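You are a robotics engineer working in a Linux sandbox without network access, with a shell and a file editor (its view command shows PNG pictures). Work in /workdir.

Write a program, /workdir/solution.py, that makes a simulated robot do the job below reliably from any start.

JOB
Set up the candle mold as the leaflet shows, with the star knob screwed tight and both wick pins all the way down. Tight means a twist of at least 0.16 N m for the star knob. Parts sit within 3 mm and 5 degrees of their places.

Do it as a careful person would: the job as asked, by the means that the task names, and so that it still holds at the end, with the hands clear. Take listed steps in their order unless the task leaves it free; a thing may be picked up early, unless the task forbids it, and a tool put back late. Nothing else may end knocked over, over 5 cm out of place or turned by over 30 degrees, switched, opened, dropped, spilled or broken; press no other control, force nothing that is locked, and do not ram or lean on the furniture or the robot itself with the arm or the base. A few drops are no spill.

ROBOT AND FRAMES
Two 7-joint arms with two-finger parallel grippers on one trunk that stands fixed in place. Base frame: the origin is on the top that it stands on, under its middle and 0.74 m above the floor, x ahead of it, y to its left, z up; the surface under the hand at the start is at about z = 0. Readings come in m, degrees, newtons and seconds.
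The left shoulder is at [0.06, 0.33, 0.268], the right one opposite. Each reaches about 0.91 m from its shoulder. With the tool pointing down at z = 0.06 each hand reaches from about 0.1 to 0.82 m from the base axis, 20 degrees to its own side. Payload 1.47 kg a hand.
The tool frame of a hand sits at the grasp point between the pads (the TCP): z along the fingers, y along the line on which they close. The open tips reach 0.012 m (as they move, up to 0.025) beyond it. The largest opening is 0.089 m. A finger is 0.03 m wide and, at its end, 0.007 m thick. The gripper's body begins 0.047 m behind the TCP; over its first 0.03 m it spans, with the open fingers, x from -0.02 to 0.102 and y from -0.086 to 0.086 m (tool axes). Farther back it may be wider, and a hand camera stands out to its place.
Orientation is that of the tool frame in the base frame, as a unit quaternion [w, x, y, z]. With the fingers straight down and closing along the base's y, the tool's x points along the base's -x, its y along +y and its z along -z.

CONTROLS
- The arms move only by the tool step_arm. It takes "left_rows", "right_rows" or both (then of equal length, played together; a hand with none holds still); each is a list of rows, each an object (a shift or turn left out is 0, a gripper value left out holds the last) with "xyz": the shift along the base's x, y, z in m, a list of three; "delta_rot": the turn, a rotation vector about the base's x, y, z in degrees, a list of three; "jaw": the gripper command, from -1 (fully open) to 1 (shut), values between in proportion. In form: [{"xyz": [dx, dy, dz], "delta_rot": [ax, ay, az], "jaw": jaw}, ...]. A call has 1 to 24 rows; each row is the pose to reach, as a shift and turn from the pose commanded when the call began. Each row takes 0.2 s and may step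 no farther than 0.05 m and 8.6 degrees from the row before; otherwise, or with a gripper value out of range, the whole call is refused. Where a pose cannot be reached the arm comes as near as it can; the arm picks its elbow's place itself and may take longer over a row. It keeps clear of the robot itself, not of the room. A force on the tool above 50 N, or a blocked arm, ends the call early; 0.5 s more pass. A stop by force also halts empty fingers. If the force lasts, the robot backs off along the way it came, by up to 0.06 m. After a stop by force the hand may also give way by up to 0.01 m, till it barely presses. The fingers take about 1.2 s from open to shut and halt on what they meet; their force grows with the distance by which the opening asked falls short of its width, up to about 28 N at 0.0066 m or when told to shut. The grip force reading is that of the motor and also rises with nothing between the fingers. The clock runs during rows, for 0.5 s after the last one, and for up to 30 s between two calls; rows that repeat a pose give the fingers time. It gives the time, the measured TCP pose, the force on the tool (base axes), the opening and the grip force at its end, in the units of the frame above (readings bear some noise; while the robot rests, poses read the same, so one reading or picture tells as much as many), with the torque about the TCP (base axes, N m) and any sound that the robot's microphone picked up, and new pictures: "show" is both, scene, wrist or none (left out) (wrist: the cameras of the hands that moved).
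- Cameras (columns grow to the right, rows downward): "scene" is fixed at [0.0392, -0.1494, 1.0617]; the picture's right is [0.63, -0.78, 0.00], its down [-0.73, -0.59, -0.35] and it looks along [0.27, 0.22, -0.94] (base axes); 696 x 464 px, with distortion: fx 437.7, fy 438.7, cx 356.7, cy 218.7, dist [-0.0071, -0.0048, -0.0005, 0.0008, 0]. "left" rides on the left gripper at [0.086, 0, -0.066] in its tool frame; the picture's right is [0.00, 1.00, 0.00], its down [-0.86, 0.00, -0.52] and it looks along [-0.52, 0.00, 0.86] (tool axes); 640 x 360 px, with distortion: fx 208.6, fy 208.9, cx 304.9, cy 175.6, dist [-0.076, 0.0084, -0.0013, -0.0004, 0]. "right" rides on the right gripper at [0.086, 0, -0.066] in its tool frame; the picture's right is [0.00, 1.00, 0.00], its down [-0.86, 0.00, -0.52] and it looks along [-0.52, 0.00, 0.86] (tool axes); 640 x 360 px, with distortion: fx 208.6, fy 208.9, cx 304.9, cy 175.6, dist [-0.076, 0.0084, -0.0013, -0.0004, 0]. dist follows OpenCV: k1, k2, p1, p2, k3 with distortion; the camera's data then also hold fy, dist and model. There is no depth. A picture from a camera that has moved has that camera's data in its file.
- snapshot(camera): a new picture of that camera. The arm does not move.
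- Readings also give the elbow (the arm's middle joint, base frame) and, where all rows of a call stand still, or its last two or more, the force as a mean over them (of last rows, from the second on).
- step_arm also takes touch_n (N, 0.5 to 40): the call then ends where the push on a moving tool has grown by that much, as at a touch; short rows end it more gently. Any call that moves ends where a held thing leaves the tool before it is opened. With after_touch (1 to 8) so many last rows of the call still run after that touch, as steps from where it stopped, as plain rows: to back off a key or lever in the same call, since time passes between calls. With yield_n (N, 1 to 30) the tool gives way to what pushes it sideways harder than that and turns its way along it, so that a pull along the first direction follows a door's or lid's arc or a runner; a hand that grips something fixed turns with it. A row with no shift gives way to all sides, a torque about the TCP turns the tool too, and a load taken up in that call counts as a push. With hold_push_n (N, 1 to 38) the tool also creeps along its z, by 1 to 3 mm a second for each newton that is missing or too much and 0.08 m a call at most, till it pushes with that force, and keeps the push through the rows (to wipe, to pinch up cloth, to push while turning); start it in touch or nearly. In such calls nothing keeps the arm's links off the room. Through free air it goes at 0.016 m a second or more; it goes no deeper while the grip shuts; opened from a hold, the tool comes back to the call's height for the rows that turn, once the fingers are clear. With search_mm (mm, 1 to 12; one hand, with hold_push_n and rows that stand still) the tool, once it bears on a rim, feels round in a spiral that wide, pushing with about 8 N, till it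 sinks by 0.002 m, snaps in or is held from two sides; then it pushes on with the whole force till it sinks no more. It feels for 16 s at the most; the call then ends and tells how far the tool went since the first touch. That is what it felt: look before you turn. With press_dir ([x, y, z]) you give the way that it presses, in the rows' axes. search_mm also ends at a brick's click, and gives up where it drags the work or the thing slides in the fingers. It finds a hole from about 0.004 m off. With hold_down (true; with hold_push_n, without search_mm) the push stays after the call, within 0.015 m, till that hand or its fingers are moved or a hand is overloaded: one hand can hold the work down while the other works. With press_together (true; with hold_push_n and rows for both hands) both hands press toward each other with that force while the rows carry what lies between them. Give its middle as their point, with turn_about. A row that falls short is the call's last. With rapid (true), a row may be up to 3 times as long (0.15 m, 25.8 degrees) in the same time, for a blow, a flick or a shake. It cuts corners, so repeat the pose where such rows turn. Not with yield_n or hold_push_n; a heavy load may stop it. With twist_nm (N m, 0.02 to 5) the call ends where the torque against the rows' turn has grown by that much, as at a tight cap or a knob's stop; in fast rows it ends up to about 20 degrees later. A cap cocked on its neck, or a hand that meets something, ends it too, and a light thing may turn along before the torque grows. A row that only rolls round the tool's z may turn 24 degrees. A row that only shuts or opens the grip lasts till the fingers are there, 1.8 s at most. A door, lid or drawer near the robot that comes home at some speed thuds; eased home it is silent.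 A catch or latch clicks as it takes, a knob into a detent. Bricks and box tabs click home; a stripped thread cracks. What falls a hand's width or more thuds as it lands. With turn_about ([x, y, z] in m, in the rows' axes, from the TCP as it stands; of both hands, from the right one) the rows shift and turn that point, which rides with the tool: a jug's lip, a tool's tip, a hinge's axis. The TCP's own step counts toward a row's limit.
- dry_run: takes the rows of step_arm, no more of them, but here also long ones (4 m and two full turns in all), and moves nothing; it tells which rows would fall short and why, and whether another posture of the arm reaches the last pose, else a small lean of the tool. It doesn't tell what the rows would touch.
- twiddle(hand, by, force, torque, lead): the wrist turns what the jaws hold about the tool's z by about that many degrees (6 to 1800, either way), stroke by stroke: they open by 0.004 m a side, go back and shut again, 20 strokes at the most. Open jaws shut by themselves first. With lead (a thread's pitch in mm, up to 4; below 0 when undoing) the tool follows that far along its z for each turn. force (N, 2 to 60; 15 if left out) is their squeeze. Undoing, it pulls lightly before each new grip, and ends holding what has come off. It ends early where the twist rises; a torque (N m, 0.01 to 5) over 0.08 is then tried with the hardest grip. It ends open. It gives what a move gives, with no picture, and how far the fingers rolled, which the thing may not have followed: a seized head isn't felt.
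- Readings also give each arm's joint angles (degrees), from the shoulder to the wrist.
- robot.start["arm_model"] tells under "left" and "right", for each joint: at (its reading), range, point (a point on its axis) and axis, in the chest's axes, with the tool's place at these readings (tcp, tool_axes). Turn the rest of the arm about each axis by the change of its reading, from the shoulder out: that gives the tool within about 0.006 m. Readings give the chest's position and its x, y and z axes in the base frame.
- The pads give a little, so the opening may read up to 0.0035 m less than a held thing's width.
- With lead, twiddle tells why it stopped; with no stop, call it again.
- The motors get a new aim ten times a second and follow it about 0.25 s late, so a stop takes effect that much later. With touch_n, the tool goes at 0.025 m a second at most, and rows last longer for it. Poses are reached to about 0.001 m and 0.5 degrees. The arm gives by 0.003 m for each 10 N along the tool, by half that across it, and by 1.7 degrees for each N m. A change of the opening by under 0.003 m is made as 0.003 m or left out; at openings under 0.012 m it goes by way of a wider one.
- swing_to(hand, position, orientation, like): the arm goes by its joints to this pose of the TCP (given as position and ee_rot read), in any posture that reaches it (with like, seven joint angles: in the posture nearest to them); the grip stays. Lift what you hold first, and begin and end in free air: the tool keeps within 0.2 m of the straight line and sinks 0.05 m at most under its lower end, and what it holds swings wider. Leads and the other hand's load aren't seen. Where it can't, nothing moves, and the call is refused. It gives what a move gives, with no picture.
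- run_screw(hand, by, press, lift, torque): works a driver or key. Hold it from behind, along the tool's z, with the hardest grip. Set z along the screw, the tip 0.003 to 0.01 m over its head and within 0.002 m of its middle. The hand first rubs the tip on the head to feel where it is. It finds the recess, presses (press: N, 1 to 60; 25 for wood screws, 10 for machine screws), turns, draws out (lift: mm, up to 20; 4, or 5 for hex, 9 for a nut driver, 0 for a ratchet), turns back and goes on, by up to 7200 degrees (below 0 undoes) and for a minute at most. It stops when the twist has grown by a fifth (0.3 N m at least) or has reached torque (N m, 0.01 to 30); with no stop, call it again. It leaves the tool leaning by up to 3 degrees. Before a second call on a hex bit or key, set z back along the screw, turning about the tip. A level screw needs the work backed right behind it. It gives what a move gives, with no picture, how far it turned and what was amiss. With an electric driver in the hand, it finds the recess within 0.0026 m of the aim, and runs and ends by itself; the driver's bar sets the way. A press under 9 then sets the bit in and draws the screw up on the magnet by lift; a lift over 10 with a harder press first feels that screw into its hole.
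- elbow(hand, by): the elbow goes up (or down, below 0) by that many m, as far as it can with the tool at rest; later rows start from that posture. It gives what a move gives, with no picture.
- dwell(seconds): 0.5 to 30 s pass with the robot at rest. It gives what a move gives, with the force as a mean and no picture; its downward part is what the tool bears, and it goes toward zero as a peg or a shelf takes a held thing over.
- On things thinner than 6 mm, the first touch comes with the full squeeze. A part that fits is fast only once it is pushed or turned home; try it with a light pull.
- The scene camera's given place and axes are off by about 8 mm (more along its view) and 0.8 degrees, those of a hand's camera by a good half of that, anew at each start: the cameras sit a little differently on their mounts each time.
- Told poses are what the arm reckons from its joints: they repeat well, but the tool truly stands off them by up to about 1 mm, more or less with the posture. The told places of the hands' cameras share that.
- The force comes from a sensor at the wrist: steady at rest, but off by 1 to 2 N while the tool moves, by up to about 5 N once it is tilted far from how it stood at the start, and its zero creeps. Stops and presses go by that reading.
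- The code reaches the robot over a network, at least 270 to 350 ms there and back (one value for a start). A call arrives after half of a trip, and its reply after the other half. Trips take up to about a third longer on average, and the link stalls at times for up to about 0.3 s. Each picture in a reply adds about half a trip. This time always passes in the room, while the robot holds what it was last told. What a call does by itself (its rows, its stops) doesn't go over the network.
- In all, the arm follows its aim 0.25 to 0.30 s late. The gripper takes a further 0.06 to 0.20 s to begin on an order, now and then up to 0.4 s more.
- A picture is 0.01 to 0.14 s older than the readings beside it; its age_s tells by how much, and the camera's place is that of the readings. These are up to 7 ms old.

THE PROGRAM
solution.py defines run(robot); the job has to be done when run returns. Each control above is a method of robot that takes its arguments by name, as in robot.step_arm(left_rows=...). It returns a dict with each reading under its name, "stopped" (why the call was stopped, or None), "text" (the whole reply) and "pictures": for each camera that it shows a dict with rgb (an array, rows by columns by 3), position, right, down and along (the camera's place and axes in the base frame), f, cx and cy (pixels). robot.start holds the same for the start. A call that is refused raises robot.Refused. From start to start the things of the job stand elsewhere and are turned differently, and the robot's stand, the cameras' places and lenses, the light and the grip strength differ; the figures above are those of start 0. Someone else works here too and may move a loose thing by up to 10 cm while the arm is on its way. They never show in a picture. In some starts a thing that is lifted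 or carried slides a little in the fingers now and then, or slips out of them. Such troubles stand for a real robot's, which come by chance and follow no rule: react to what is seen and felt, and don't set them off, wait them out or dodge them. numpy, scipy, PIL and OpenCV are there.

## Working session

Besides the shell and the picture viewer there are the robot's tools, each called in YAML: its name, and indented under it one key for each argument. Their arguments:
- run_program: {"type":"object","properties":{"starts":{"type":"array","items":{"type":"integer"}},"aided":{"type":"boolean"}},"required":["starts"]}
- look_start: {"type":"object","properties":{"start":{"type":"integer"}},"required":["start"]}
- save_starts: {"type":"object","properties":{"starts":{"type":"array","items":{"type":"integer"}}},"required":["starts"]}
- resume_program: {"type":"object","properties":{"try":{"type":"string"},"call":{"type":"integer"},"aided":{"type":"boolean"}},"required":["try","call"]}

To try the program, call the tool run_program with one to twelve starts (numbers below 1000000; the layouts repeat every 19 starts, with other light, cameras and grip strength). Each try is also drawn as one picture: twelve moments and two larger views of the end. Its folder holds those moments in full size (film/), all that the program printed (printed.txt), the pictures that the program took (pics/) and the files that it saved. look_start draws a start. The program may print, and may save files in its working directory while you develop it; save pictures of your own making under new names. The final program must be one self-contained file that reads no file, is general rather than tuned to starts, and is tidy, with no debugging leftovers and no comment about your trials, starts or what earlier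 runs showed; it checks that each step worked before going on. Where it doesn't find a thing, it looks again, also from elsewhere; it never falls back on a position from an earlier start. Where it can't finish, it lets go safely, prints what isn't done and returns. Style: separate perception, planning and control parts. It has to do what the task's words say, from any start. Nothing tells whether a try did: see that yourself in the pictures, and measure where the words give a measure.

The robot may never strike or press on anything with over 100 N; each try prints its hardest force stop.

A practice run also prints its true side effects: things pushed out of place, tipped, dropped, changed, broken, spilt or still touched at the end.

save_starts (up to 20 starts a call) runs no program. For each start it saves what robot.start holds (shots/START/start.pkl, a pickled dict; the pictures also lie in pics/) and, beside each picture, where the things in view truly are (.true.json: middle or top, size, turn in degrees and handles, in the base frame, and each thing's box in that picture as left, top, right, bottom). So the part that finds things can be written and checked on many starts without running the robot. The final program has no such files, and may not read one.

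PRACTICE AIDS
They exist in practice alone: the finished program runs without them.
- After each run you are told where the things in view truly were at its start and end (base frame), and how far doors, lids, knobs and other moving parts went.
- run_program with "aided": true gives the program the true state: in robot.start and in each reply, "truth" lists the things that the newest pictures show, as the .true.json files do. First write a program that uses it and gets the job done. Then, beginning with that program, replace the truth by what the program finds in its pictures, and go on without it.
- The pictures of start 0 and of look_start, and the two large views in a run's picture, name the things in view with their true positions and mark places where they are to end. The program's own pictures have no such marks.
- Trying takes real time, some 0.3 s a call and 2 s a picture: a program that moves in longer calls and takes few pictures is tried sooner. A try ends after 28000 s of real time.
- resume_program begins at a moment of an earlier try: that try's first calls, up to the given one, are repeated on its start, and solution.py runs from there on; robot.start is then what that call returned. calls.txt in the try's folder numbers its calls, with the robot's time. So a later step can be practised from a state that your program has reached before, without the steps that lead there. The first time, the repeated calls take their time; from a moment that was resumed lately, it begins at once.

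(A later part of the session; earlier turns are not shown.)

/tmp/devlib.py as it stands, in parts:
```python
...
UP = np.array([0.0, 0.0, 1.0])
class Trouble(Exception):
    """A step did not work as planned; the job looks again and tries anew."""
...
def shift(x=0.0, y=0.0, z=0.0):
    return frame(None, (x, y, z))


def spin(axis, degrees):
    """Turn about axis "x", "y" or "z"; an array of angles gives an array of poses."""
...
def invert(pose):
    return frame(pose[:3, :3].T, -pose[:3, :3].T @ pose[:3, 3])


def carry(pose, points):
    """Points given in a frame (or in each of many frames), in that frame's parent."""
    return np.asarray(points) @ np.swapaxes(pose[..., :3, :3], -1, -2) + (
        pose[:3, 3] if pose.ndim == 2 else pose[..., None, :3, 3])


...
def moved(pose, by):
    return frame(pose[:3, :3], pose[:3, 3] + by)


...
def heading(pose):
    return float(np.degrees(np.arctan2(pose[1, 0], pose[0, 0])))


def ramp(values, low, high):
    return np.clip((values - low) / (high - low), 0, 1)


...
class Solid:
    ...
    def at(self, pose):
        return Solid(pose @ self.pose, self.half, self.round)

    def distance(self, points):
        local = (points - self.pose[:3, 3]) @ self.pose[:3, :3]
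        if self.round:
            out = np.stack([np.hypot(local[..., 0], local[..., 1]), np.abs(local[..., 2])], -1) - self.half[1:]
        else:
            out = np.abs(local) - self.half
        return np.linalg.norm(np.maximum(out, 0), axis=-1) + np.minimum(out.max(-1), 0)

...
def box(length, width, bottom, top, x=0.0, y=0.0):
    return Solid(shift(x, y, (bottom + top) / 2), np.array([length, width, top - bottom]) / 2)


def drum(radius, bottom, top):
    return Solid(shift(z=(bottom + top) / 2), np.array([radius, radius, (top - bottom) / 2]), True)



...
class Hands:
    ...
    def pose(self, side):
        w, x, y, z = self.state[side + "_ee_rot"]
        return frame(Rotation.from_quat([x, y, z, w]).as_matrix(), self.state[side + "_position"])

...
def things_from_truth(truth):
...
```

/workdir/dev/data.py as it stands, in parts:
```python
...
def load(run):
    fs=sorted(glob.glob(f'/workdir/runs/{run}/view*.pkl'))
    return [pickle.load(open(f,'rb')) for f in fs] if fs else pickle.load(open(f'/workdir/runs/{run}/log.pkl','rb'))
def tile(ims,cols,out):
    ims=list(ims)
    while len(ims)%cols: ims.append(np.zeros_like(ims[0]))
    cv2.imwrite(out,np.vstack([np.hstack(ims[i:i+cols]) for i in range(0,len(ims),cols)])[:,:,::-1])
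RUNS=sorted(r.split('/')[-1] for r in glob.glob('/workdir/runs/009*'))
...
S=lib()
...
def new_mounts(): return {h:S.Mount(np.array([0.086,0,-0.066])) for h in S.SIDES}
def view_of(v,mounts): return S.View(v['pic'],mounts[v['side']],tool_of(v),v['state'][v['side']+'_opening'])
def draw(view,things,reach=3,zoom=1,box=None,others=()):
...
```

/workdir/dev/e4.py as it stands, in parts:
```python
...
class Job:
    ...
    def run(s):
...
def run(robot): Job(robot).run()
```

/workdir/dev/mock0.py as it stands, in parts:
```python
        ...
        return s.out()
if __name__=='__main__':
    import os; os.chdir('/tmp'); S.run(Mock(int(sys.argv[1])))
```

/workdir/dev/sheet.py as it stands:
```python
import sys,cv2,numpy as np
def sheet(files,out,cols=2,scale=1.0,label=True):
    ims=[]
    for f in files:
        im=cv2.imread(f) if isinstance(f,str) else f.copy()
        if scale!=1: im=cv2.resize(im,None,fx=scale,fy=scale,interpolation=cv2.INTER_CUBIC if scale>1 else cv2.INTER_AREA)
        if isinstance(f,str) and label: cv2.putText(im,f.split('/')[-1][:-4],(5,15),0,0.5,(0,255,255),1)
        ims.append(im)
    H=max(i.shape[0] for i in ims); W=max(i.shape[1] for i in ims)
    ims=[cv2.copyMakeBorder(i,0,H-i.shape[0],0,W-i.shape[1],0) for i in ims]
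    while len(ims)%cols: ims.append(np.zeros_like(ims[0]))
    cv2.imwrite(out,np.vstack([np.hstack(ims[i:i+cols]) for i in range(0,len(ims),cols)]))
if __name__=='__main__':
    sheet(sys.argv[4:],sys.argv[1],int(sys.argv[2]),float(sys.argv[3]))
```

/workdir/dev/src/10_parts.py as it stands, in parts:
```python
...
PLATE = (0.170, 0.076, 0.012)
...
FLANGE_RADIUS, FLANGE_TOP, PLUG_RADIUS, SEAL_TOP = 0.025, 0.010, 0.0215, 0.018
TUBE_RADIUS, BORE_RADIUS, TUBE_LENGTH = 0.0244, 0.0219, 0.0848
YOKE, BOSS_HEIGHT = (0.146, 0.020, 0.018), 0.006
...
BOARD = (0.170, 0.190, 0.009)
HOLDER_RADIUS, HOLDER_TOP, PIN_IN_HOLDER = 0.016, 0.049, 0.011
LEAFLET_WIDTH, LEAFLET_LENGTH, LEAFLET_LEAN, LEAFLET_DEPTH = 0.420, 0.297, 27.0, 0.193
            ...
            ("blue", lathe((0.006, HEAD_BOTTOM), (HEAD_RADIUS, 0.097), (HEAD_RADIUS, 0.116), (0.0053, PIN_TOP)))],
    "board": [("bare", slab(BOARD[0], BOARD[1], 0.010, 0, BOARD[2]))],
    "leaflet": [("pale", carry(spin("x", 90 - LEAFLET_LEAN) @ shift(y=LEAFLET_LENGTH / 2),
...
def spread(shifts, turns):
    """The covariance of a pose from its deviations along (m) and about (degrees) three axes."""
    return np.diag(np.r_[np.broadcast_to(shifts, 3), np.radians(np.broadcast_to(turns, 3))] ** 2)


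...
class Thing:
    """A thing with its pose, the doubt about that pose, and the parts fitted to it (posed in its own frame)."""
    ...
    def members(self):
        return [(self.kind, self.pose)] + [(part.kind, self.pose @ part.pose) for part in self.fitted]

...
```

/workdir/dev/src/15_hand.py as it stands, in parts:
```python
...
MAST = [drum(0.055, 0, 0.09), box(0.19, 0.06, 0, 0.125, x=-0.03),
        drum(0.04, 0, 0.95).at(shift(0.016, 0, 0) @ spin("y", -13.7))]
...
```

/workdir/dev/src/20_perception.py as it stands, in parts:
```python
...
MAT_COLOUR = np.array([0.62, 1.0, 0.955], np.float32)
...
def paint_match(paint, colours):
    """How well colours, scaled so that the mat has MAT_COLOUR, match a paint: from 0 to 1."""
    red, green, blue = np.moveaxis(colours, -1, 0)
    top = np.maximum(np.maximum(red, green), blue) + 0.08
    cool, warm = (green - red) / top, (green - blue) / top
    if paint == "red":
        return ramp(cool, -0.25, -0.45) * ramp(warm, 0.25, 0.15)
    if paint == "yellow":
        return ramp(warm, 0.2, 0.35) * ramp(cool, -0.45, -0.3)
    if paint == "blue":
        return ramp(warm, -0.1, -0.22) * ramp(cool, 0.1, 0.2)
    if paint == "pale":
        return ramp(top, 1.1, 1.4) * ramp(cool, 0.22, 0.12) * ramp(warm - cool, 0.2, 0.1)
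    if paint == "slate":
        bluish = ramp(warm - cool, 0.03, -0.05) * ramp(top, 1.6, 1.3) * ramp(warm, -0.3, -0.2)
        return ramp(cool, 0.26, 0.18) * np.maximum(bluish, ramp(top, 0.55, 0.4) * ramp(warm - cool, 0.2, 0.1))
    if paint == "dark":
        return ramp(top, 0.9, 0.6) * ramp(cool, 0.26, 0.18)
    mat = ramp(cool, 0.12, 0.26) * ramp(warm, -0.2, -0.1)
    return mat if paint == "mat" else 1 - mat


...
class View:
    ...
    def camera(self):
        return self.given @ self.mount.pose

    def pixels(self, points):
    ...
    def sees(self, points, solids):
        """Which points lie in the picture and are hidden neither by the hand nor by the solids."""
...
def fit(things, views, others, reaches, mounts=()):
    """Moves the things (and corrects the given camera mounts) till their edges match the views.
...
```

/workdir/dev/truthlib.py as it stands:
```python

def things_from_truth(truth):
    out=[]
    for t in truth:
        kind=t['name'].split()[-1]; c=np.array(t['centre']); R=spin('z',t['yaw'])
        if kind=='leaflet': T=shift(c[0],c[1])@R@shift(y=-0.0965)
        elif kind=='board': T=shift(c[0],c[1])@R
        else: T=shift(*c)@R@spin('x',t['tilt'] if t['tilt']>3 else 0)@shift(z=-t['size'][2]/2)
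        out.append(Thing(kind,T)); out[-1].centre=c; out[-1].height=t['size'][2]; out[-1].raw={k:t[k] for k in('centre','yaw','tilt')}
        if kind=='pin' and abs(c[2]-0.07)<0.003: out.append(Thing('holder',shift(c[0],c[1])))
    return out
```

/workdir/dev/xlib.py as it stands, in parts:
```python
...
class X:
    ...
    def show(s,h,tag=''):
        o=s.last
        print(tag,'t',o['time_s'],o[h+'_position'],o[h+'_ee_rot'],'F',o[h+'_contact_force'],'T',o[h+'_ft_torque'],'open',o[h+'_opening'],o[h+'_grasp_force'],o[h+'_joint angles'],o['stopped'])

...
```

```bash
cd /workdir/runs; for r in 009_* 010_* 007_*; do echo $r $(ls -l --time-style=+%T $r/view*.pkl | awk '{print $6}' | sed -n '1p;$p') $(ls $r/view*.pkl | wc -l) $(tail -1 $r/calls.txt); done; python3 - <<'E'
import pickle,os,glob
for r in ['010_start7']:
    last=None
    for f in sorted(glob.glob(r+'/view*.pkl')):
        v=pickle.load(open(f,'rb')); t=v['state']['time_s']; m=os.path.getmtime(f)
        if last: print(f"{v['tag']}:{t-last[0]:.0f}/{m-last[1]:.0f}",end='  ')
        last=(t,m)
E
```

```text
009_start19 11:35:56 11:43:55 22 59 122.3 s step_arm
009_start21 11:33:09 11:40:01 21 51 96.9 s step_arm
009_start22 11:33:09 11:40:36 22 54 102.5 s snapshot
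009_start23 11:32:59 11:39:24 20 49 90.5 s step_arm
009_start27 11:34:43 11:42:50 22 59 120.7 s step_arm
009_start29 11:33:04 11:42:05 22 59 121.0 s step_arm
009_start32 11:34:19 11:40:24 19 46 92.0 s step_arm
009_start35 11:34:41 11:41:27 21 52 101.3 s snapshot
009_start37 11:34:36 11:42:21 19 51 113.4 s step_arm
010_start5 12:00:38 12:54:41 83 237 549.8 s swing_to
010_start7 12:00:46 12:54:36 83 234 545.4 s swing_to
007_start10 10:57:40 11:01:18 13 33 69.5 s snapshot
007_start5 10:57:28 11:04:59 22 64 120.4 s snapshot
007_start7 10:57:44 11:15:54 34 103 243.9 s snapshot
survey:3/15  cal:5/20  cal:4/15  cal:4/13  survey:8/30  survey:3/13  cal:3/12  cal:4/14  cal:4/15  seal hover:20/111  seal near:2/12  seal lifted:7/49  seal over:3/22  seal above:2/16  seal touched:4/32  seal pushed:2/17  seal released:4/24  seal done:2/11  seal hover:8/45  seal near:2/12  seal lifted:7/50  seal over:3/20  seal above:2/15  seal touched:4/31  seal pushed:2/18  seal released:3/24  seal done:2/13  tube hover:10/61  tube near:2/11  tube lifted:7/52  tube over:3/24  tube above:2/15  tube touched:4/35  tube pushed:6/52  tube released:4/25  tube done:2/10  tube hover:13/67  tube near:2/9  tube lifted:7/42  tube over:4/29  tube above:2/16  tube touched:6/43  tube pushed:6/51  tube released:4/25  tube done:2/8  yoke hover:4/21  yoke near:2/12  yoke lifted:6/33  yoke over:3/18  yoke above:2/10  yoke touched:9/60  yoke pushed:5/60  yoke released:4/28  yoke done:2/11  knob hover:12/46  knob near:2/8  knob lifted:7/34  knob over:3/14  knob above:2/9  knob touched:4/27  knob turned:67/404  knob turned:65/446  knob released:3/12  knob done:4/16  pin hover:14/57  pin near:2/9  pin lifted:6/31  pin over:4/20  pin above:2/8  pin touched:27/153  pin pushed:6/56  pin released:4/25  pin done:2/9  pin hover:5/17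  pin near:2/9  pin lifted:7/27  pin over:4/19  pin above:2/10  pin touched:28/169  pin pushed:6/58  pin released:4/30  pin done:2/11  
```

```bash
cd /workdir/dev; python3 - <<'E'
s=open('src/20_perception.py').read()
s=s.replace('''    red, green, blue = np.moveaxis(colours, -1, 0)
    top =''','''    if paint.startswith("not "):
        return 1 - paint_match(paint[4:], colours)
    red, green, blue = np.moveaxis(colours, -1, 0)
    top =''')
s=s.replace('''    mat = ramp(cool, 0.12, 0.26) * ramp(warm, -0.2, -0.1)
    return mat if paint == "mat" else 1 - mat
''','''    return ramp(cool, 0.12, 0.26) * ramp(warm, -0.2, -0.1)
''')
s=s.replace("How well colours, scaled so that the mat has MAT_COLOUR, match a paint: from 0 to 1.","How well colours, scaled so that the mat has MAT_COLOUR, match a paint (the last is \"mat\"): from 0 to 1.")
open('src/20_perception.py','w').write(s)
s=open('src/10_parts.py').read()
s=s.replace('("bare", slab','("not mat", slab')
open('src/10_parts.py','w').write(s)
E
cat > src/25_scene.py <<'E'


@dataclass
class Patch:
    """A level area at some height, maybe with a hole, that shows a paint."""
    height: float
    paint: str
    area: Solid
    hole: Solid = None


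@dataclass
class Sign:
    """How a thing shows from above: patches round the anchor, a point of the thing, which rests in an attitude.

    The patches are tried in the turns given, on a map with this step.
    """
    patches: list
    anchor: tuple
    attitudes: list
    turns: range = range(1)
    step: float = 0.004


def blot(height, paint, around, size, gap):
    """A round or oblong patch of one paint in a band of another."""
    def area(more):
        return drum(size[0] / 2 + more, -1, 1) if len(size) == 1 else box(size[0] + 2 * more, size[1] + 2 * more, -1, 1)
    return [Patch(height, paint, area(0)), Patch(height, around, area(gap + 0.012), area(gap))]


def leaflet_patches():
    def strip(height, length):
        return box(length, 0.024, -1, 1, y=height * np.tan(np.radians(LEAFLET_LEAN)))
    return ([Patch(height, "pale", strip(height, LEAFLET_WIDTH - 0.02)) for height in (0.03, 0.13, 0.23)]
            + [Patch(0.0, "mat", strip(-0.04, LEAFLET_WIDTH)), Patch(0.30, "not pale", strip(0.30, LEAFLET_WIDTH)),
               Patch(0.13, "not pale", strip(0.13, LEAFLET_WIDTH + 0.07), strip(0.13, LEAFLET_WIDTH + 0.01))])


def attitudes(turns=(0,), tilts=(0,), rolls=(0,)):
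    return [spin("z", turn) @ spin("y", tilt) @ spin("z", roll)
            for turn, tilt, roll in itertools.product(turns, tilts, rolls)]


KIT = {"leaflet": 1, "base": 1, "board": 2, "tube": 2, "seal": 2, "yoke": 1, "pin": 2, "knob": 1}
HALF_ROUND, COMPASS = range(0, 180, 6), range(0, 360, 30)
TUBE_MIDDLE = (0, 0, TUBE_LENGTH / 2)
SIGNS = {
    "leaflet": [Sign(leaflet_patches(), (0, 0, 0), attitudes(), range(0, 360, 5), 0.01)],
    "base": [Sign(blot(PLATE[2], "pale", "mat", PLATE[:2], 0.003), (0, 0, 0), attitudes((0, 180)), HALF_ROUND, 0.005)],
    "board": [Sign(blot(BOARD[2], "not mat", "mat", BOARD[:2], 0.003), (0, 0, 0), attitudes(), HALF_ROUND, 0.005)],
    "tube": [Sign(blot(0.09, "dark", "not dark", (0.038,), 0.003), (0, 0, TUBE_LENGTH), attitudes()),
             Sign(blot(0.04, "not mat", "mat", (TUBE_LENGTH, 0.04), 0.006), TUBE_MIDDLE, attitudes(tilts=(90,)),
                  HALF_ROUND),
             Sign(blot(0.045, "pale", "not pale", (TUBE_LENGTH, 0.024), 0.008), TUBE_MIDDLE, attitudes(tilts=(90,)),
                  HALF_ROUND)],
    "seal": [Sign(blot(0.02, "red", "not red", (0.044,), 0.008), (0, 0, FLANGE_TOP),
                  attitudes(tilts=(0, 180)) + attitudes(COMPASS[::3], (18,)))],
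    "yoke": [Sign(blot(0.02, "yellow", "not yellow", YOKE[:2], 0.006), (0, 0, BOSS_HEIGHT),
                  list(spin("x", (0, 90, 180, 270))), HALF_ROUND)],
    "pin": [Sign(blot(0.12, "blue", "not blue", (0.014,), 0.006), (0, 0, 0.11), attitudes()),
            Sign(blot(0.012, "blue", "not blue", (0.016,), 0.006), (0, 0, 0.107), attitudes(range(0, 360, 10), (87,)))],
    "knob": [Sign(blot(0.02, "slate", "not slate", (0.028,), 0.008), (0, 0, 0.014),
                  attitudes((0, 20, 40), (0, 180)) + attitudes(COMPASS, (50, 90), (30,)))],
}
TABLE_MIDDLE, TABLE_SPAN = np.array([0.5, 0.0, 0.0]), np.array([0.5, 0.66])


def square_grid(span, step):
    """Points in rows and columns, up to span (in x and y) from the origin."""
    xs, ys = (step * np.arange(-count, count + 1) for count in np.broadcast_to(span / step, 2).astype(int))
    return np.stack(np.meshgrid(xs, ys, [0.0], indexing="ij"), -1)[:, :, 0]


def paint_maps(views, points, paints, solids):
    """How well a grid of points matches each paint, the nearer views counting more; and which points show."""
    known, matches = np.zeros(points.shape[:2]), {paint: 0 for paint in paints}
    for view in views:
        seen = view.sees(points.reshape(-1, 3), solids).reshape(known.shape)
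        weight = seen / ((points - view.camera[:3, 3]) ** 2).sum(2)
        colours = view.colours(view.pixels(points))
        known += weight
        for paint in matches:
            matches[paint] += weight * paint_match(paint, colours)
    return {paint: np.float32(match / (known + 1e-6)) for paint, match in matches.items()}, np.float32(known > 0)


def sightings(views, sign, solids, middle, span):
    """Places within span of the middle where the views show a sign, best first: (pose, how well it matches)."""
    size = max(np.linalg.norm(np.abs(patch.area.pose[:2, 3]) + patch.area.half[:2]) for patch in sign.patches)
    places, cells = middle * (1, 1, 0) + square_grid(span, sign.step), square_grid(size, sign.step)
    scores = np.ones((len(sign.turns),) + places.shape[:2], np.float32)
    for height in {patch.height for patch in sign.patches}:
        patches = [patch for patch in sign.patches if patch.height == height]
        matches, known = paint_maps(views, places + height * UP, [patch.paint for patch in patches], solids)
        for (score, turn), patch in itertools.product(zip(scores, sign.turns), patches):
            turned = carry(spin("z", -turn), cells)
            mask = (patch.area.distance(turned) < 0) & (patch.hole.distance(turned) > 0 if patch.hole else True)
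            match, seen = (cv2.filter2D(values, -1, np.float32(mask / mask.sum()), borderType=cv2.BORDER_CONSTANT)
                           for values in (matches[patch.paint], known))
            score *= np.clip(match / np.maximum(seen, 0.7), 0, 1) ** (2 / len(sign.patches))
    best = scores.max(0)
    while best.max() > 0.12:
        row, column = np.unravel_index(best.argmax(), best.shape)
        place = places[row, column]
        yield shift(*place) @ spin("z", sign.turns[scores[:, row, column].argmax()]), float(best[row, column])
        best[np.linalg.norm(places - place, axis=2) < 0.02 + size / 4] = 0


class Scene:
    """What is known of the table and the things on it."""

    def __init__(self, columns):
        self.things = []
        self.robot = MAST + columns
        self.outline = self.bare_spots = None

    def of_kind(self, kind):
        return [thing for thing in self.things if thing.kind == kind]

    def missing(self, kind):
        return KIT[kind] - sum(member == kind for thing in self.things for member, _ in thing.members())

    def solids(self, without=None):
        return self.robot + [solid for thing in self.things if thing is not without for solid in thing.solids()]

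    def map_table(self, views):
        """Finds the outline of the mat, and places on it with bare mat all round."""
        places = TABLE_MIDDLE + square_grid(TABLE_SPAN, 0.005)
        matches, _ = paint_maps(views, places, ["mat"], self.robot)
        mat = cv2.medianBlur(np.uint8(matches["mat"] > 0.5), 5)
        count, labels, stats, _ = cv2.connectedComponentsWithStats(mat)
        if count < 2:
            raise Trouble("the mat is not in view")
        areas = stats[1:, cv2.CC_STAT_AREA]
        mat = np.isin(labels, 1 + np.flatnonzero(areas > 0.15 * areas.max()))
        self.outline = cv2.convexHull(np.float32(places[mat][:, :2]))
        self.bare_spots = places[::4, ::4][cv2.erode(np.uint8(mat), np.ones((15, 15)))[::4, ::4] > 0]

    def floor_under(self, points):
        """The height of the mat, or of a board, under each point."""
        floor = np.zeros(len(points))
        for board in self.of_kind("board"):
            floor[board.solids()[0].distance(points * (1, 1, 0) + 0.004 * UP) < 0] = BOARD[2]
        return floor

    def resting(self, kind, pose):
        """A guess at a thing: the pose lowered or raised till it rests, with the doubt of a first sighting."""
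        guess = Thing(kind, pose, spread((0.012, 0.012, 0.0003), (0.1, 0.1, 7)))
        if kind in ("leaflet", "base", "board"):
            height = 0.0
        elif guess.tilt < 1 and kind == "pin":
            height, guess.doubt = PIN_IN_HOLDER, spread((0.012, 0.012, 0.0005), 0.7)
        elif guess.tilt < 1:
            height = self.floor_under(pose[None, :3, 3])[0]
        else:
            points = guess.points()
            height = pose[2, 3] + (self.floor_under(points) - points[:, 2]).max()
            guess.doubt = spread((0.012, 0.012, 0.002), 7)
        guess.pose = moved(pose, (height - pose[2, 3]) * UP)
        return guess

    def best_guess(self, guesses, views, without):
        """Fits each guess to the nearest views that show it; returns the best one's merit and that guess."""
        points, solids = guesses[0].points()[::7] + 0.002 * UP, self.solids(without)
        worth = [view.sees(points, solids).mean() ** 2 / np.linalg.norm(view.camera[:3, 3] - points.mean(0))
                 for view in views]
        views = [views[i] for i in np.argsort(worth)[::-1][:3] if worth[i] > 0]
        others = [thing for thing in self.things if thing is not without]
        reach = 14 if guesses[0].kind == "leaflet" else 8
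        for used, reaches, keep in ((views[:1], (reach, 4), 5), (views, (reach / 2, 3, 2), 1)):
            merits = []
            for guess in guesses:
                doubt, odds = guess.doubt, np.interp(guess.tilt, (1, 3, 120, 150), (1.0, 0.9, 0.9, 0.8))
                (share, shown), = fit([guess], used, others, reaches)
                merits.append(odds * share * ramp(shown, 0, 20))
                guess.doubt = guess.doubt if keep == 1 else doubt
            guesses = [guesses[i] for i in np.argsort(merits)[::-1][:keep]]
        return max(merits), guesses[0]

    def candidates(self, kind, count, overviews, views, old=None):
        """The likeliest new things of a kind, best first, with their merits; near an old one, if that is given."""
        middle, span = (old.middle, 0.11 + np.ptp(old.points(), axis=0).max() / 2) if old else (TABLE_MIDDLE, TABLE_SPAN)
        found = []
        for sign in SIGNS[kind]:
            on_table = ((place, match) for place, match in sightings(overviews, sign, self.solids(old), middle, span)
                        if cv2.pointPolygonTest(self.outline, place[:2, 3].tolist(), False) > 0)
            first = 0
            for place, match in itertools.islice(on_table, count + 2):
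                first = max(first, match)
                if match < 0.35 * first:
                    break
                poses = [place @ attitude for attitude in sign.attitudes]
                guesses = [self.resting(kind, moved(pose, -pose[:3, :3] @ sign.anchor * (1, 1, 0))) for pose in poses]
                for guess in guesses if old else ():
                    guess.fitted = old.fitted
                merit, guess = self.best_guess(guesses, views, old)
                guess.info = (round(merit, 2), round(match, 2))
                found.append((merit + 0.3 * match, merit, guess))
        self.debug[kind] = [guess for _, _, guess in found]
        for _, merit, guess in sorted(found, key=lambda entry: -entry[0]):
            if merit > 0.3 and all(np.linalg.norm(guess.middle - other.middle) > 0.03
                                   for other in self.of_kind(kind) if other is not old):
                yield merit, guess

    def discover(self, overviews, views, kinds=tuple(KIT)):
        """Looks all over the table for the things that are missing, and adds those that it finds."""
        for kind in kinds:
            count = self.missing(kind)
            for _, thing in itertools.islice(self.candidates(kind, count, overviews, views), count):
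                self.things.append(thing)
                if kind == "pin" and thing.tilt < 10:
                    self.things.append(Thing("holder", shift(*thing.pose[:2, 3])))

    def calibrate(self, mount, views):
        """Corrects a camera's mount from views of the same things; returns whether all views agree on the base."""
        marks = [thing for thing in self.things if thing.kind not in ("leaflet", "holder") and thing.tilt < 1]
        for mark in marks:
            mark.doubt = spread((0.01, 0.01, 0.0003), (0.1, 0.1, 5))
        fit(marks, views, self.things, (14, 9, 6, 4, 3, 2, 2), [mount])
        base = self.of_kind("base")[0]
        checks = [fit([Thing("base", base.pose, base.doubt)], [view], [], (2,))[0] for view in views]
        self.checks = checks
        return all(share > 0.35 for share, shown in checks if shown > 100)
    debug = {}
E
cat > p7.py <<'E'
from data import *
import time
COL=[S.drum(0.065,0,0.33).at(S.shift(0.06,y)) for y in(-0.33,0.33)]
def report(sc,truth,kinds=S.KIT):
    T=[t for t in S.things_from_truth(truth) if t.kind!='holder']; out=''
    for k in kinds:
        for t in [t for t in T if t.kind==k]:
            c=[u for u in sc.things if u.kind==k]
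            cen=lambda u:S.carry(u.pose,[0,0,t.height/2]) if k not in('leaflet','board') else u.pose[:3,3]
            ref=t.centre if k not in('leaflet','board') else t.pose[:3,3]
            if not c: out+=f' {k}:MISSING'; continue
            u=min(c,key=lambda u:np.linalg.norm(cen(u)-ref)); e=np.linalg.norm(cen(u)-ref)*1000; dt=u.tilt-t.raw['tilt']
            out+=f' {k[:2]}:{e:.1f}'+(f'/T{u.tilt:.0f}vs{t.raw["tilt"]}' if abs(dt)>4 or t.raw['tilt']>4 else '')+'(%d,%d)'%(u.info[0]*100,u.info[1]*100)
        rej=[x.info for x in sc.debug.get(k,[]) if all(np.linalg.norm(x.middle-u.middle)>0.03 for u in sc.of_kind(k))]
        if rej and max(rej)[0]>0.25: out+=' [rej %d,%d]'%(max(rej)[0]*100,max(rej)[1]*100)
    return out
def truth_of(cal):
    tr={}
    for v in cal:
        for t in v['truth']: tr[(t['name'],tuple(t['centre']))]=t
    return list(tr.values())
def survey(r,verbose=True):
    L=load(r); M=new_mounts(); cal=[v for v in L if v['tag'] in('survey','cal')]; sc=S.Scene(COL); over=[]; allv=[]
    for h in ('right','left'):
        t0=time.time(); O=[view_of(v,M) for v in cal if v['side']==h and v['tag']=='survey']; V=O+[view_of(v,M) for v in cal if v['side']==h and v['tag']=='cal']
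        if h=='right':
            sc.map_table(O); sc.discover(O,O,('leaflet','base','board','seal','yoke'))
            if verbose: print(r,'raw %.1fs'%(time.time()-t0),report(sc,truth_of(cal),('leaflet','base','board','seal','yoke')))
        t0=time.time(); ok=sc.calibrate(M[h],V); over+=O; allv+=V
        if verbose: print('    ',h,ok,'%.1fs'%(time.time()-t0),(M[h].pose[:3,3]*1000).round(1),[round(a,2).item() for a,b in sc.checks])
    t0=time.time(); sc.things=[]; sc.map_table(over); sc.discover(over,allv)
    if verbose: print('     %.1fs'%(time.time()-t0),report(sc,truth_of(cal)),flush=True)
    return L,M,sc
if __name__=='__main__':
    for r in sys.argv[1:] or RUNS+['010_start5','010_start7']: survey(r)
E
python3 p7.py
```

```text
009_start19 raw 4.3s  le:6.2(35,64) ba:6.4(45,84) bo:3.9(68,94) bo:8.0(62,83) [rej 30,53] se:9.2(55,94) se:3.2(71,99) yo:11.6(72,97) [rej 56,68]
     right True 0.4s [-2.5 -1.  -8.5] [0.62, 0.68, 0.81, 0.81, 0.82]
     left True 0.4s [-4.  -2.6 -9.5] [0.66, 0.46, 0.78, 0.74, 0.75]
     12.8s  le:2.1(62,83) ba:0.6(79,87) [rej 27,57] bo:1.0(89,94) bo:1.3(77,82) [rej 28,52] tu:1.6(65,79) tu:1.9/T89vs90(37,95) se:0.8(93,99) se:0.4(97,92) yo:1.1(90,97) [rej 49,69] pi:0.6(56,94) pi:0.2(50,71) kn:0.6(31,92) [rej 27,33]
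009_start21 raw 4.2s  leaflet:MISSING ba:3.9(43,88) [rej 36,47] bo:4.1(56,84) bo:3.9(82,92) se:9.1/T8vs0(79,99) se:5.3(97,100) yo:4.0(53,82) [rej 36,56]
     right True 0.3s [ 3.   1.7 -0.3] [0.81, 0.75, 0.85, 0.86, 0.8]
     left True 0.4s [ 0.4 -0.7  7. ] [0.74, 0.75, 0.85, 0.86, 0.85]
     13.2s  le:3.1(70,65) ba:1.2(85,95) [rej 32,49] bo:1.3(82,91) bo:0.7(77,93) [rej 34,53] tu:2.0(69,95) tu:0.8(71,98) se:1.5(94,95) se:2.2(92,100) yo:1.4(92,96) [rej 46,65] pi:0.8(54,94) pi:1.2(51,83) kn:2.1(84,98) [rej 37,37]
009_start22 raw 5.4s  leaflet:MISSING ba:3.0(56,93) [rej 34,50] bo:5.8(68,80) bo:4.5(72,94) [rej 30,53] se:2.7(67,99) se:4.7(95,100) yo:6.4(74,92) [rej 56,64]
     right True 0.4s [ 0.5 -0.6  4.7] [0.8, 0.76, 0.83, 0.84, 0.82]
     left True 0.4s [ 2.6 -3.3  2.1] [0.75, 0.79, 0.82, 0.82, 0.82]
     13.0s  le:3.6(73,67) ba:0.9(83,98) [rej 28,60] bo:0.9(83,90) bo:0.8(86,97) [rej 34,56] tu:1.4(64,86) tu:4.0/T89vs90(41,93) se:0.4(92,100) se:1.2(97,100) yo:0.8(91,96) [rej 50,64] pi:1.0(53,96) pi:1.7(56,89) kn:2.1(72,98) [rej 45,50]
009_start23 raw 3.9s  leaflet:MISSING ba:2.0(68,95) [rej 35,45] bo:2.4(77,92) bo:1.5(88,99) [rej 35,54] se:1.5(87,100) se:2.4(98,100) yo:2.1(81,93) [rej 50,61]
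     right True 0.3s [ 3.2 -3.5 -1.5] [0.81, 0.77, 0.86, 0.84, 0.83]
     left True 0.4s [8.  0.1 1.6] [0.68, 0.69, 0.78, 0.77, 0.72]
     12.9s  le:1.5(62,67) ba:2.1(75,95) [rej 31,56] bo:0.8(83,91) bo:2.3(85,95) [rej 34,53] tu:1.2(63,83) tu:1.7/T91vs90(45,98) se:0.2(91,97) se:2.0(87,100) yo:0.7(81,96) [rej 42,67] pi:1.4(54,91) pi:1.0(53,90) kn:1.7(78,93) [rej 30,61]
009_start27 raw 4.2s  le:3.5(51,89) ba:0.3(65,92) [rej 33,47] bo:2.5(80,90) bo:3.9(71,86) [rej 33,52] se:3.8(96,96) se:2.2/T24vs24(85,99) yo:6.0(91,98) [rej 59,68]
     right True 0.3s [1.2 0.2 1. ] [0.65, 0.6, 0.77, 0.76, 0.81]
     left True 0.4s [-1.6  0.6  0.5] [0.73, 0.65, 0.86, 0.85, 0.82]
     12.9s  le:1.6(38,89) ba:0.8(77,92) [rej 33,56] bo:0.8(80,90) bo:0.5(86,86) [rej 39,57] tu:1.3(70,67) tu:1.6/T89vs90(44,91) se:0.5(97,98) se:1.0/T23vs24(82,98) yo:0.9(85,98) pi:0.5(56,92) pi:1.6(50,85) [rej 27,23] kn:1.9(59,88) [rej 37,32]
009_start29 raw 4.1s  leaflet:MISSING ba:5.8(56,90) [rej 31,42] bo:2.9(76,84) bo:6.4(75,81) [rej 37,54] se:6.0/T6vs0(79,95) se:2.7/T19vs17(84,100) yo:8.2(90,96) [rej 61,71]
     right True 0.3s [ 2.4 -6.1  4.4] [0.71, 0.71, 0.84, 0.85, 0.84]
     left True 0.3s [-2.7 -2.3 10.1] [0.69, 0.58, 0.81, 0.78, 0.81]
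     13.6s  le:2.3(49,81) [rej 30,60] ba:1.0(80,93) [rej 28,42] bo:1.4(79,84) bo:0.9(80,86) [rej 28,53] tu:2.0(61,73) tu:2.0/T88vs90(37,95) se:0.9(82,98) se:1.7/T17vs17(80,99) yo:2.0(70,98) [rej 38,69] pi:1.7(54,92) pi:1.8(49,95) [rej 35,26] kn:2.9(56,94) [rej 31,35]
009_start32 raw 4.1s  leaflet:MISSING ba:7.7(49,87) [rej 28,46] bo:6.8(52,82) bo:7.1(69,91) [rej 31,57] se:6.7(59,94) se:5.9(94,100) yo:7.5(60,91) [rej 45,61]
     right True 0.3s [-3.5 -5.6 -5.3] [0.77, 0.7, 0.83, 0.79, 0.82]
     left True 0.4s [-2.  -0.1  5.1] [0.77, 0.82, 0.82, 0.86, 0.82]
     12.2s  le:7.3(52,57) ba:1.0(83,92) [rej 33,56] bo:0.7(80,92) bo:0.4(71,87) [rej 35,55] tu:1.3(66,82) tu:1.5(65,94) se:1.0(93,96) se:0.2(91,100) yo:0.8(92,96) [rej 47,65] pi:0.8(54,92) pi:1.7(52,92) kn:13.3/T90vs54(33,69) [rej 35,36]
009_start35 raw 3.9s  le:6.5(54,55) ba:8.5(37,86) bo:11.4(46,75) bo:7.5(73,81) [rej 30,56] se:7.1(95,100) se:6.3/T169vs17(51,96) yo:5.0(81,99) [rej 55,68]
     right True 0.3s [4.4 0.7 6.8] [0.61, 0.62, 0.7, 0.74, 0.73]
     left True 0.3s [-0.4  1.1 -2.5] [0.69, 0.73, 0.82, 0.79, 0.84]
     12.0s  le:3.3(61,52) [rej 28,45] ba:1.1(72,96) [rej 28,56] bo:0.8(76,87) bo:0.5(77,90) [rej 35,57] tu:1.1(61,79) tu:1.3(67,92) se:1.1(90,100) se:0.6/T16vs17(83,99) yo:0.9(88,100) [rej 46,68] pi:0.7(55,95) pi:1.4(40,88) kn:1.7(71,93) [rej 30,38]
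009_start37 raw 3.9s  leaflet:MISSING [rej 28,44] ba:7.5(50,80) [rej 28,43] bo:6.0(51,77) bo:13.1(43,83) se:13.6(49,94) se:7.7(55,93) yo:12.9(74,96) [rej 57,67]
     right True 0.4s [ 1.5  4.6 -1.9] [0.74, 0.71, 0.87, 0.83, 0.85]
     left True 0.3s [-1.1  1.3 -1.8] [0.66, 0.6, 0.84, 0.81, 0.77]
     12.4s  le:1.6(38,87) ba:1.0(80,90) [rej 31,57] bo:0.4(78,83) bo:1.3(78,86) [rej 30,53] tu:1.3(68,87) tu:1.0(69,94) se:0.7(95,98) se:0.2(92,100) yo:0.5(85,97) [rej 43,68] pi:0.6(57,96) pi:0.7(50,93) [rej 27,28] kn:1.7/T89vs90(50,70)
010_start5 raw 4.3s  le:10.8(43,57) ba:9.1(50,94) [rej 34,44] bo:9.5(59,85) bo:9.6(81,92) [rej 28,56] se:8.8(96,100) se:8.1(61,84) yo:9.0(86,100) [rej 52,68]
     right True 0.4s [ 0.6 -0.4  3.2] [0.64, 0.74, 0.81, 0.84, 0.85]
     left True 0.4s [ 0.2  2.9 -0.8] [0.59, 0.7, 0.8, 0.82, 0.8]
     11.9s  le:3.2(71,56) ba:1.2(83,95) [rej 28,59] bo:0.5(79,92) bo:1.3(80,89) [rej 39,53] tu:1.4(64,92) tu:1.0(68,95) [rej 30,63] se:1.5(94,100) se:0.5(97,96) yo:0.9(80,100) [rej 43,69] pi:0.6(49,98) pi:0.9(53,88) kn:0.8(62,94)
010_start7 raw 4.0s  le:3.1(32,59) ba:2.1(49,83) bo:5.2(69,91) bo:3.9(76,76) [rej 31,54] se:8.1/T7vs0(80,97) se:5.1(67,99) yo:4.5(83,95) [rej 60,71]
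     right True 0.3s [ 1.9  2.8 -2.5] [0.66, 0.68, 0.77, 0.77, 0.82]
     left True 0.3s [ 2.7  0.2 -6.5] [0.68, 0.61, 0.79, 0.78, 0.74]
     12.1s  leaflet:MISSING [rej 28,74] ba:1.0(79,87) [rej 31,55] bo:1.4(75,86) bo:0.5(82,85) [rej 32,53] tu:0.9(62,72) tu:2.3(64,94) se:0.2(92,98) se:2.1(92,97) yo:0.5(85,98) [rej 45,68] pi:0.7(56,96) pi:2.9(45,96) kn:2.2(75,90) [rej 28,37]
```

```bash
cd /workdir/dev; cat > p8.py <<'E'
from p7 import *
ims=[]
for r in RUNS+['010_start5','010_start7']:
    L=load(r); M=new_mounts(); cal=[v for v in L if v['tag'] in('survey','cal')]; sc=S.Scene(COL)
    T=[t for t in S.things_from_truth(truth_of(cal)) if t.kind=='leaflet'][0]
    out=r
    for h in ('right','left'):
        O=[view_of(v,M) for v in cal if v['side']==h and v['tag']=='survey']
        for P,m in list(S.itertools.islice(S.sightings(O,S.SIGNS['leaflet'][0],sc.solids(),S.TABLE_MIDDLE,S.TABLE_SPAN),2)):
            d=S.invert(T.pose)@P; out+=f' | {m:.2f} {(d[:2,3]*1000).round()} {S.heading(d):.0f}'
        if r in('010_start7','009_start21') and h=='right': ims+=[draw(o,[T],4) for o in O]
    print(out)
tile(ims,2,'/tmp/a.png')
E
python3 p8.py
```

```text
009_start19 | 0.64 [36. -1.] 2 | 0.55 [121.  27.] 22 | 0.76 [ 5. -7.] 2 | 0.58 [116.  -3.] 2
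009_start21 | 0.38 [ 51. -30.] 106 | 0.37 [  66. -211.] 11 | 0.68 [-6. -0.] 1 | 0.55 [-98.   2.] -4
009_start22 | 0.40 [  63. -220.] -4 | 0.37 [-42. -47.] -109 | 0.66 [-11.  -0.] 1 | 0.55 [-103.    2.] -4
009_start23 | 0.39 [ 20. -37.] 95 | 0.36 [   5. -209.] -5 | 0.59 [-14.  -0.] -5 | 0.54 [-105.   12.] -10
009_start27 | 0.89 [8. 2.] 1 | 0.57 [-83.  10.] -4 | 0.90 [8. 2.] 1 | 0.61 [-83.  10.] -9
009_start29 | 0.63 [51. -2.] -1 | 0.52 [141.   6.] 4 | 0.75 [ 1. -2.] -1 | 0.64 [111.  -3.] -1
009_start32 | 0.39 [-11. -78.] 85 | 0.37 [-211.  -38.] -70 | 0.59 [-11.   2.] 0 | 0.51 [-101.    2.] 0
009_start35 | 0.55 [ 34. -11.] 4 | 0.48 [123.  -5.] 4 | 0.41 [207. -49.] 89 | 0.37 [ 76. -39.] -81
009_start37 | 0.72 [15.  3.] -0 | 0.53 [128.  33.] 20 | 0.82 [5. 4.] -0 | 0.60 [115.  -6.] -0
010_start5 | 0.58 [ 32. -10.] 6 | 0.47 [122.  -3.] 6 | 0.39 [214.  -5.] 76 | 0.36 [ 34. -20.] -89
010_start7 | 0.59 [60.  3.] 8 | 0.52 [144.  33.] 28 | 0.75 [-1.  1.] -2 | 0.59 [110.  -3.] 3
```

View /tmp/a.png

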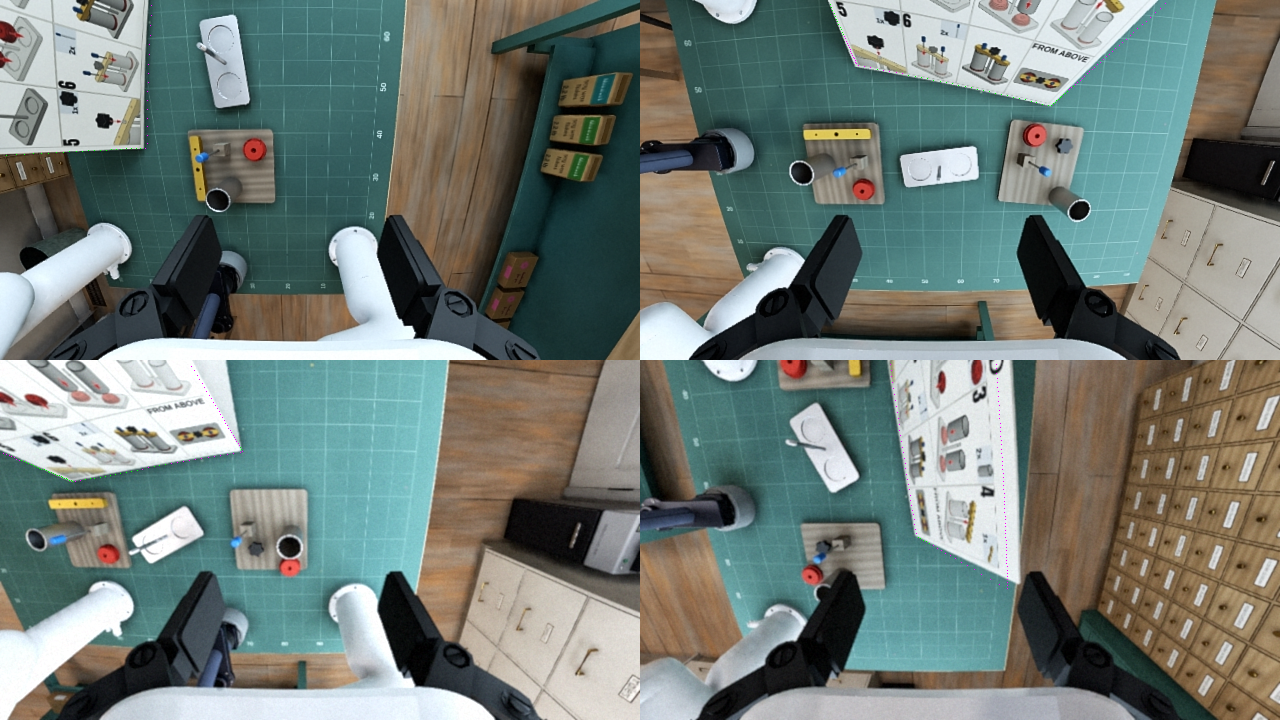

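```bash
cd /workdir/dev; python3 - <<'E'
s=open('p7.py').read()
a=s.index("    for h in ('right','left'):"); b=s.index("    t0=time.time(); sc.things=[]")
s=s[:a]+'''    over=[view_of(v,M) for v in cal if v['tag']=='survey']; allv=over[:]; t0=time.time()
    sc.map_table(over); sc.discover(over,over,('leaflet','base','board','seal','yoke'))
    if verbose: print(r,'raw %.1fs'%(time.time()-t0),report(sc,truth_of(cal),('leaflet','base')),end='')
    for h in ('left','right'):
        C=[view_of(v,M) for v in cal if v['side']==h and v['tag']=='cal']; allv+=C
        ok=sc.calibrate(M[h],[o for o in over if o.mount is M[h]]+C)
        if verbose: print('  ',h,ok,(M[h].pose[:3,3]*1000).round(1),end='')
    if verbose: print()
'''+s[b:]
s=s.replace("report(sc,truth_of(cal)),flush","report(sc,truth_of(cal),('leaflet','tube','pin','knob')),flush")
open('p7.py','w').write(s)
s=open('src/25_scene.py').read()
s=s.replace("if merit > 0.3 and all(","if merit > LEAST_MERIT.get(kind, 0.3) and all(")
s=s.replace("TABLE_MIDDLE, TABLE_SPAN =",'LEAST_MERIT = {"leaflet": 0.1, "knob": 0.2}\nTABLE_MIDDLE, TABLE_SPAN =')
s=s.replace("found.append((merit + 0.3 * match, merit, guess))","found.append((merit + match, merit, guess))")
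open('src/25_scene.py','w').write(s)
E
python3 p7.py; cat > p9.py <<'E'
from p7 import *
import cProfile,pstats
cProfile.run("survey('009_start19',False)",'/tmp/prof'); pstats.Stats('/tmp/prof').sort_stats('tottime').print_stats(8)
E
python3 p9.py | tail -14 | cut -c1-150
```

```text
009_start19 raw 5.5s  le:11.2(34,81) base:MISSING [rej 28,81]Traceback (most recent call last):
  File "/workdir/dev/p7.py", line 36, in <module>
    for r in sys.argv[1:] or RUNS+['010_start5','010_start7']: survey(r)
                                                               ~~~~~~^^^
  File "/workdir/dev/p7.py", line 29, in survey
    ok=sc.calibrate(M[h],[o for o in over if o.mount is M[h]]+C)
  File "/tmp/devlib.py", line 736, in calibrate
    base = self.of_kind("base")[0]
           ~~~~~~~~~~~~~~~~~~~~^^^
IndexError: list index out of range
Traceback (most recent call last):
  File "/workdir/dev/p9.py", line 3, in <module>
    cProfile.run("survey('009_start19',False)",'/tmp/prof'); pstats.Stats('/tmp/prof').sort_stats('tottime').print_stats(8)
    ~~~~~~~~~~~~^^^^^^^^^^^^^^^^^^^^^^^^^^^^^^^^^^^^^^^^^^^
  File "<string>", line 1, in <module>
  File "/workdir/dev/p7.py", line 29, in survey
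    ok=sc.calibrate(M[h],[o for o in over if o.mount is M[h]]+C)
  File "/tmp/devlib.py", line 736, in calibrate
    base = self.of_kind("base")[0]
           ~~~~~~~~~~~~~~~~~~~~^^^
IndexError: list index out of range
```

```bash
cd /workdir/dev; python3 - <<'E'
s=open('src/25_scene.py').read()
s=s.replace("if merit > LEAST_MERIT.get(kind, 0.3) and all(","if merit > 0.15 and total > 0.85 and all(")
s=s.replace("for _, merit, guess in sorted(found","for total, merit, guess in sorted(found")
s=s.replace('LEAST_MERIT = {"leaflet": 0.1, "knob": 0.2}\n','')
s=s.replace("np.argsort(worth)[::-1][:3] if worth[i] > 0]","np.argsort(worth)[::-1][:3 if self.calibrated else 1] if worth[i] > 0]")
s=s.replace("        self.outline = self.bare_spots = None\n","        self.outline = self.bare_spots = None\n        self.calibrated = False\n")
open('src/25_scene.py','w').write(s)
s=open('p7.py').read()
s=s.replace("sc.things=[];","sc.things=[]; sc.calibrated=True;")
open('p7.py','w').write(s)
E
python3 p7.py; python3 p9.py | tail -14 | cut -c1-150
```

```text
009_start19 raw 5.2s  le:11.2(52,81) [rej 33,54] ba:7.6(69,81) [rej 28,52]   left True [-4.1 -2.8 -9.4]   right True [-2.5 -0.9 -8.6]
     11.6s  le:2.1(62,83) tu:1.5(65,79) tu:1.9/T89vs90(37,95) pi:0.6(56,94) pi:0.3(50,71) kn:0.7(33,92) [rej 28,33]
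009_start21 raw 5.2s  le:3.6(69,67) ba:4.5(67,89) [rej 31,48]   left True [ 0.4 -0.9  7.2]   right True [ 3.   2.1 -0.5]
     12.6s  le:3.2(72,65) tu:1.9(69,95) tu:0.7(72,97) pi:0.8(54,93) pi:1.0(51,83) kn:2.0(84,98) [rej 37,37]
009_start22 raw 5.2s  le:8.3(69,67) [rej 30,51] ba:6.0(77,93) [rej 34,48]   left True [ 2.7 -3.5  2.2]   right True [ 0.5 -0.5  4.6]
     12.9s  le:3.5(74,67) tu:1.4(64,86) tu:4.1/T89vs90(41,93) pi:1.0(53,95) pi:1.7(56,89) kn:2.0(71,98) [rej 45,51]
009_start23 raw 5.3s  le:3.5(67,57) ba:11.3(68,83) [rej 30,54]   left True [ 8.  -0.1  1.8]   right True [ 3.2 -3.4 -1.6]
     13.0s  le:1.6(62,67) tu:1.1(63,83) tu:1.7/T91vs90(44,98) pi:1.4(53,91) pi:1.0(53,90) kn:1.6(77,93) [rej 35,61]
009_start27 raw 5.2s  le:2.8(42,89) ba:3.2(72,91) [rej 33,54]   left True [-1.6  0.4  0.6]   right True [1.2 0.5 0.9]
     12.7s  le:1.4(50,89) tu:1.2(70,67) tu:1.5/T89vs90(45,91) pi:0.4(56,92) pi:1.8(50,85) [rej 27,23] kn:2.0(60,88)
009_start29 raw 5.2s  le:9.8(49,74) ba:7.1(55,80) [rej 28,38]   left True [-2.7 -2.4 10.2]   right True [ 2.4 -5.9  4.3]
     13.1s  le:2.5(48,81) [rej 30,60] tu:2.0(61,73) tu:2.0/T88vs90(37,95) pi:1.7(54,91) pi:1.8(49,95) [rej 35,26] kn:2.7(56,95) [rej 28,36]
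009_start32 raw 5.1s  le:9.2(40,56) ba:3.6(77,85) [rej 33,52]   left True [-1.9 -0.1  5.1]   right True [-3.5 -5.2 -5.6]
     12.2s  le:7.1(52,57) tu:1.2(66,82) tu:1.3(66,94) pi:0.7(55,91) pi:1.5(53,92) kn:7.9/T48vs54(35,70) [rej 34,36]
009_start35 raw 5.0s  le:6.6(70,53) [rej 28,46] ba:9.5(50,85)   left True [-0.5  0.9 -2.3]   right True [4.4 0.8 6.7]
     12.3s  le:3.5(61,52) [rej 28,45] tu:1.2(61,79) tu:1.4(66,93) pi:0.6(56,95) pi:1.3(40,88) kn:1.6(71,93) [rej 30,38]
009_start37 raw 5.0s  le:16.4(37,87) ba:3.2(67,82) [rej 28,52]   left True [-1.1  1.1 -1.7]   right True [ 1.5  4.7 -2. ]
     12.4s  le:0.9(44,88) tu:1.2(67,87) tu:1.0(70,94) pi:0.6(57,96) pi:0.8(51,93) [rej 27,28] kn:1.7/T89vs90(50,71)
010_start5 raw 5.1s  le:1.1(70,56) ba:9.2(73,88) [rej 34,56]   left True [ 0.2  2.7 -0.6]   right True [ 0.6 -0.3  3. ]
     12.5s  le:3.3(69,56) tu:1.6(64,92) tu:1.0(68,95) [rej 30,63] pi:0.7(49,97) pi:0.9(53,88) kn:0.9(62,94)
010_start7 raw 5.3s  le:15.7(53,74) ba:4.4(69,84) [rej 28,55]   left True [ 2.6  0.1 -6.4]   right True [ 2.   3.1 -2.5]
     13.3s  le:15.8(28,74) tu:0.8(62,72) tu:2.3(64,94) pi:0.8(56,96) pi:3.1(42,95) kn:2.1(75,90)
   Ordered by: internal time
   List reduced from 339 to 8 due to restriction <8>

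   ncalls  tottime  percall  cumtime  percall filename:lineno(function)
   149855    5.772    0.000    5.772    0.000 {method 'reduce' of 'numpy.ufunc' objects}
     2712    5.595    0.002    5.595    0.002 {filter2D}
     8513    1.635    0.000    7.222    0.001 /tmp/devlib.py:127(blocks)
     1963    1.358    0.001    9.494    0.005 /tmp/devlib.py:366(sees)
     7871    0.569    0.000    0.996    0.000 /tmp/devlib.py:357(pixels)
     1479    0.317    0.000    1.519    0.001 /tmp/devlib.py:399(contour)
```

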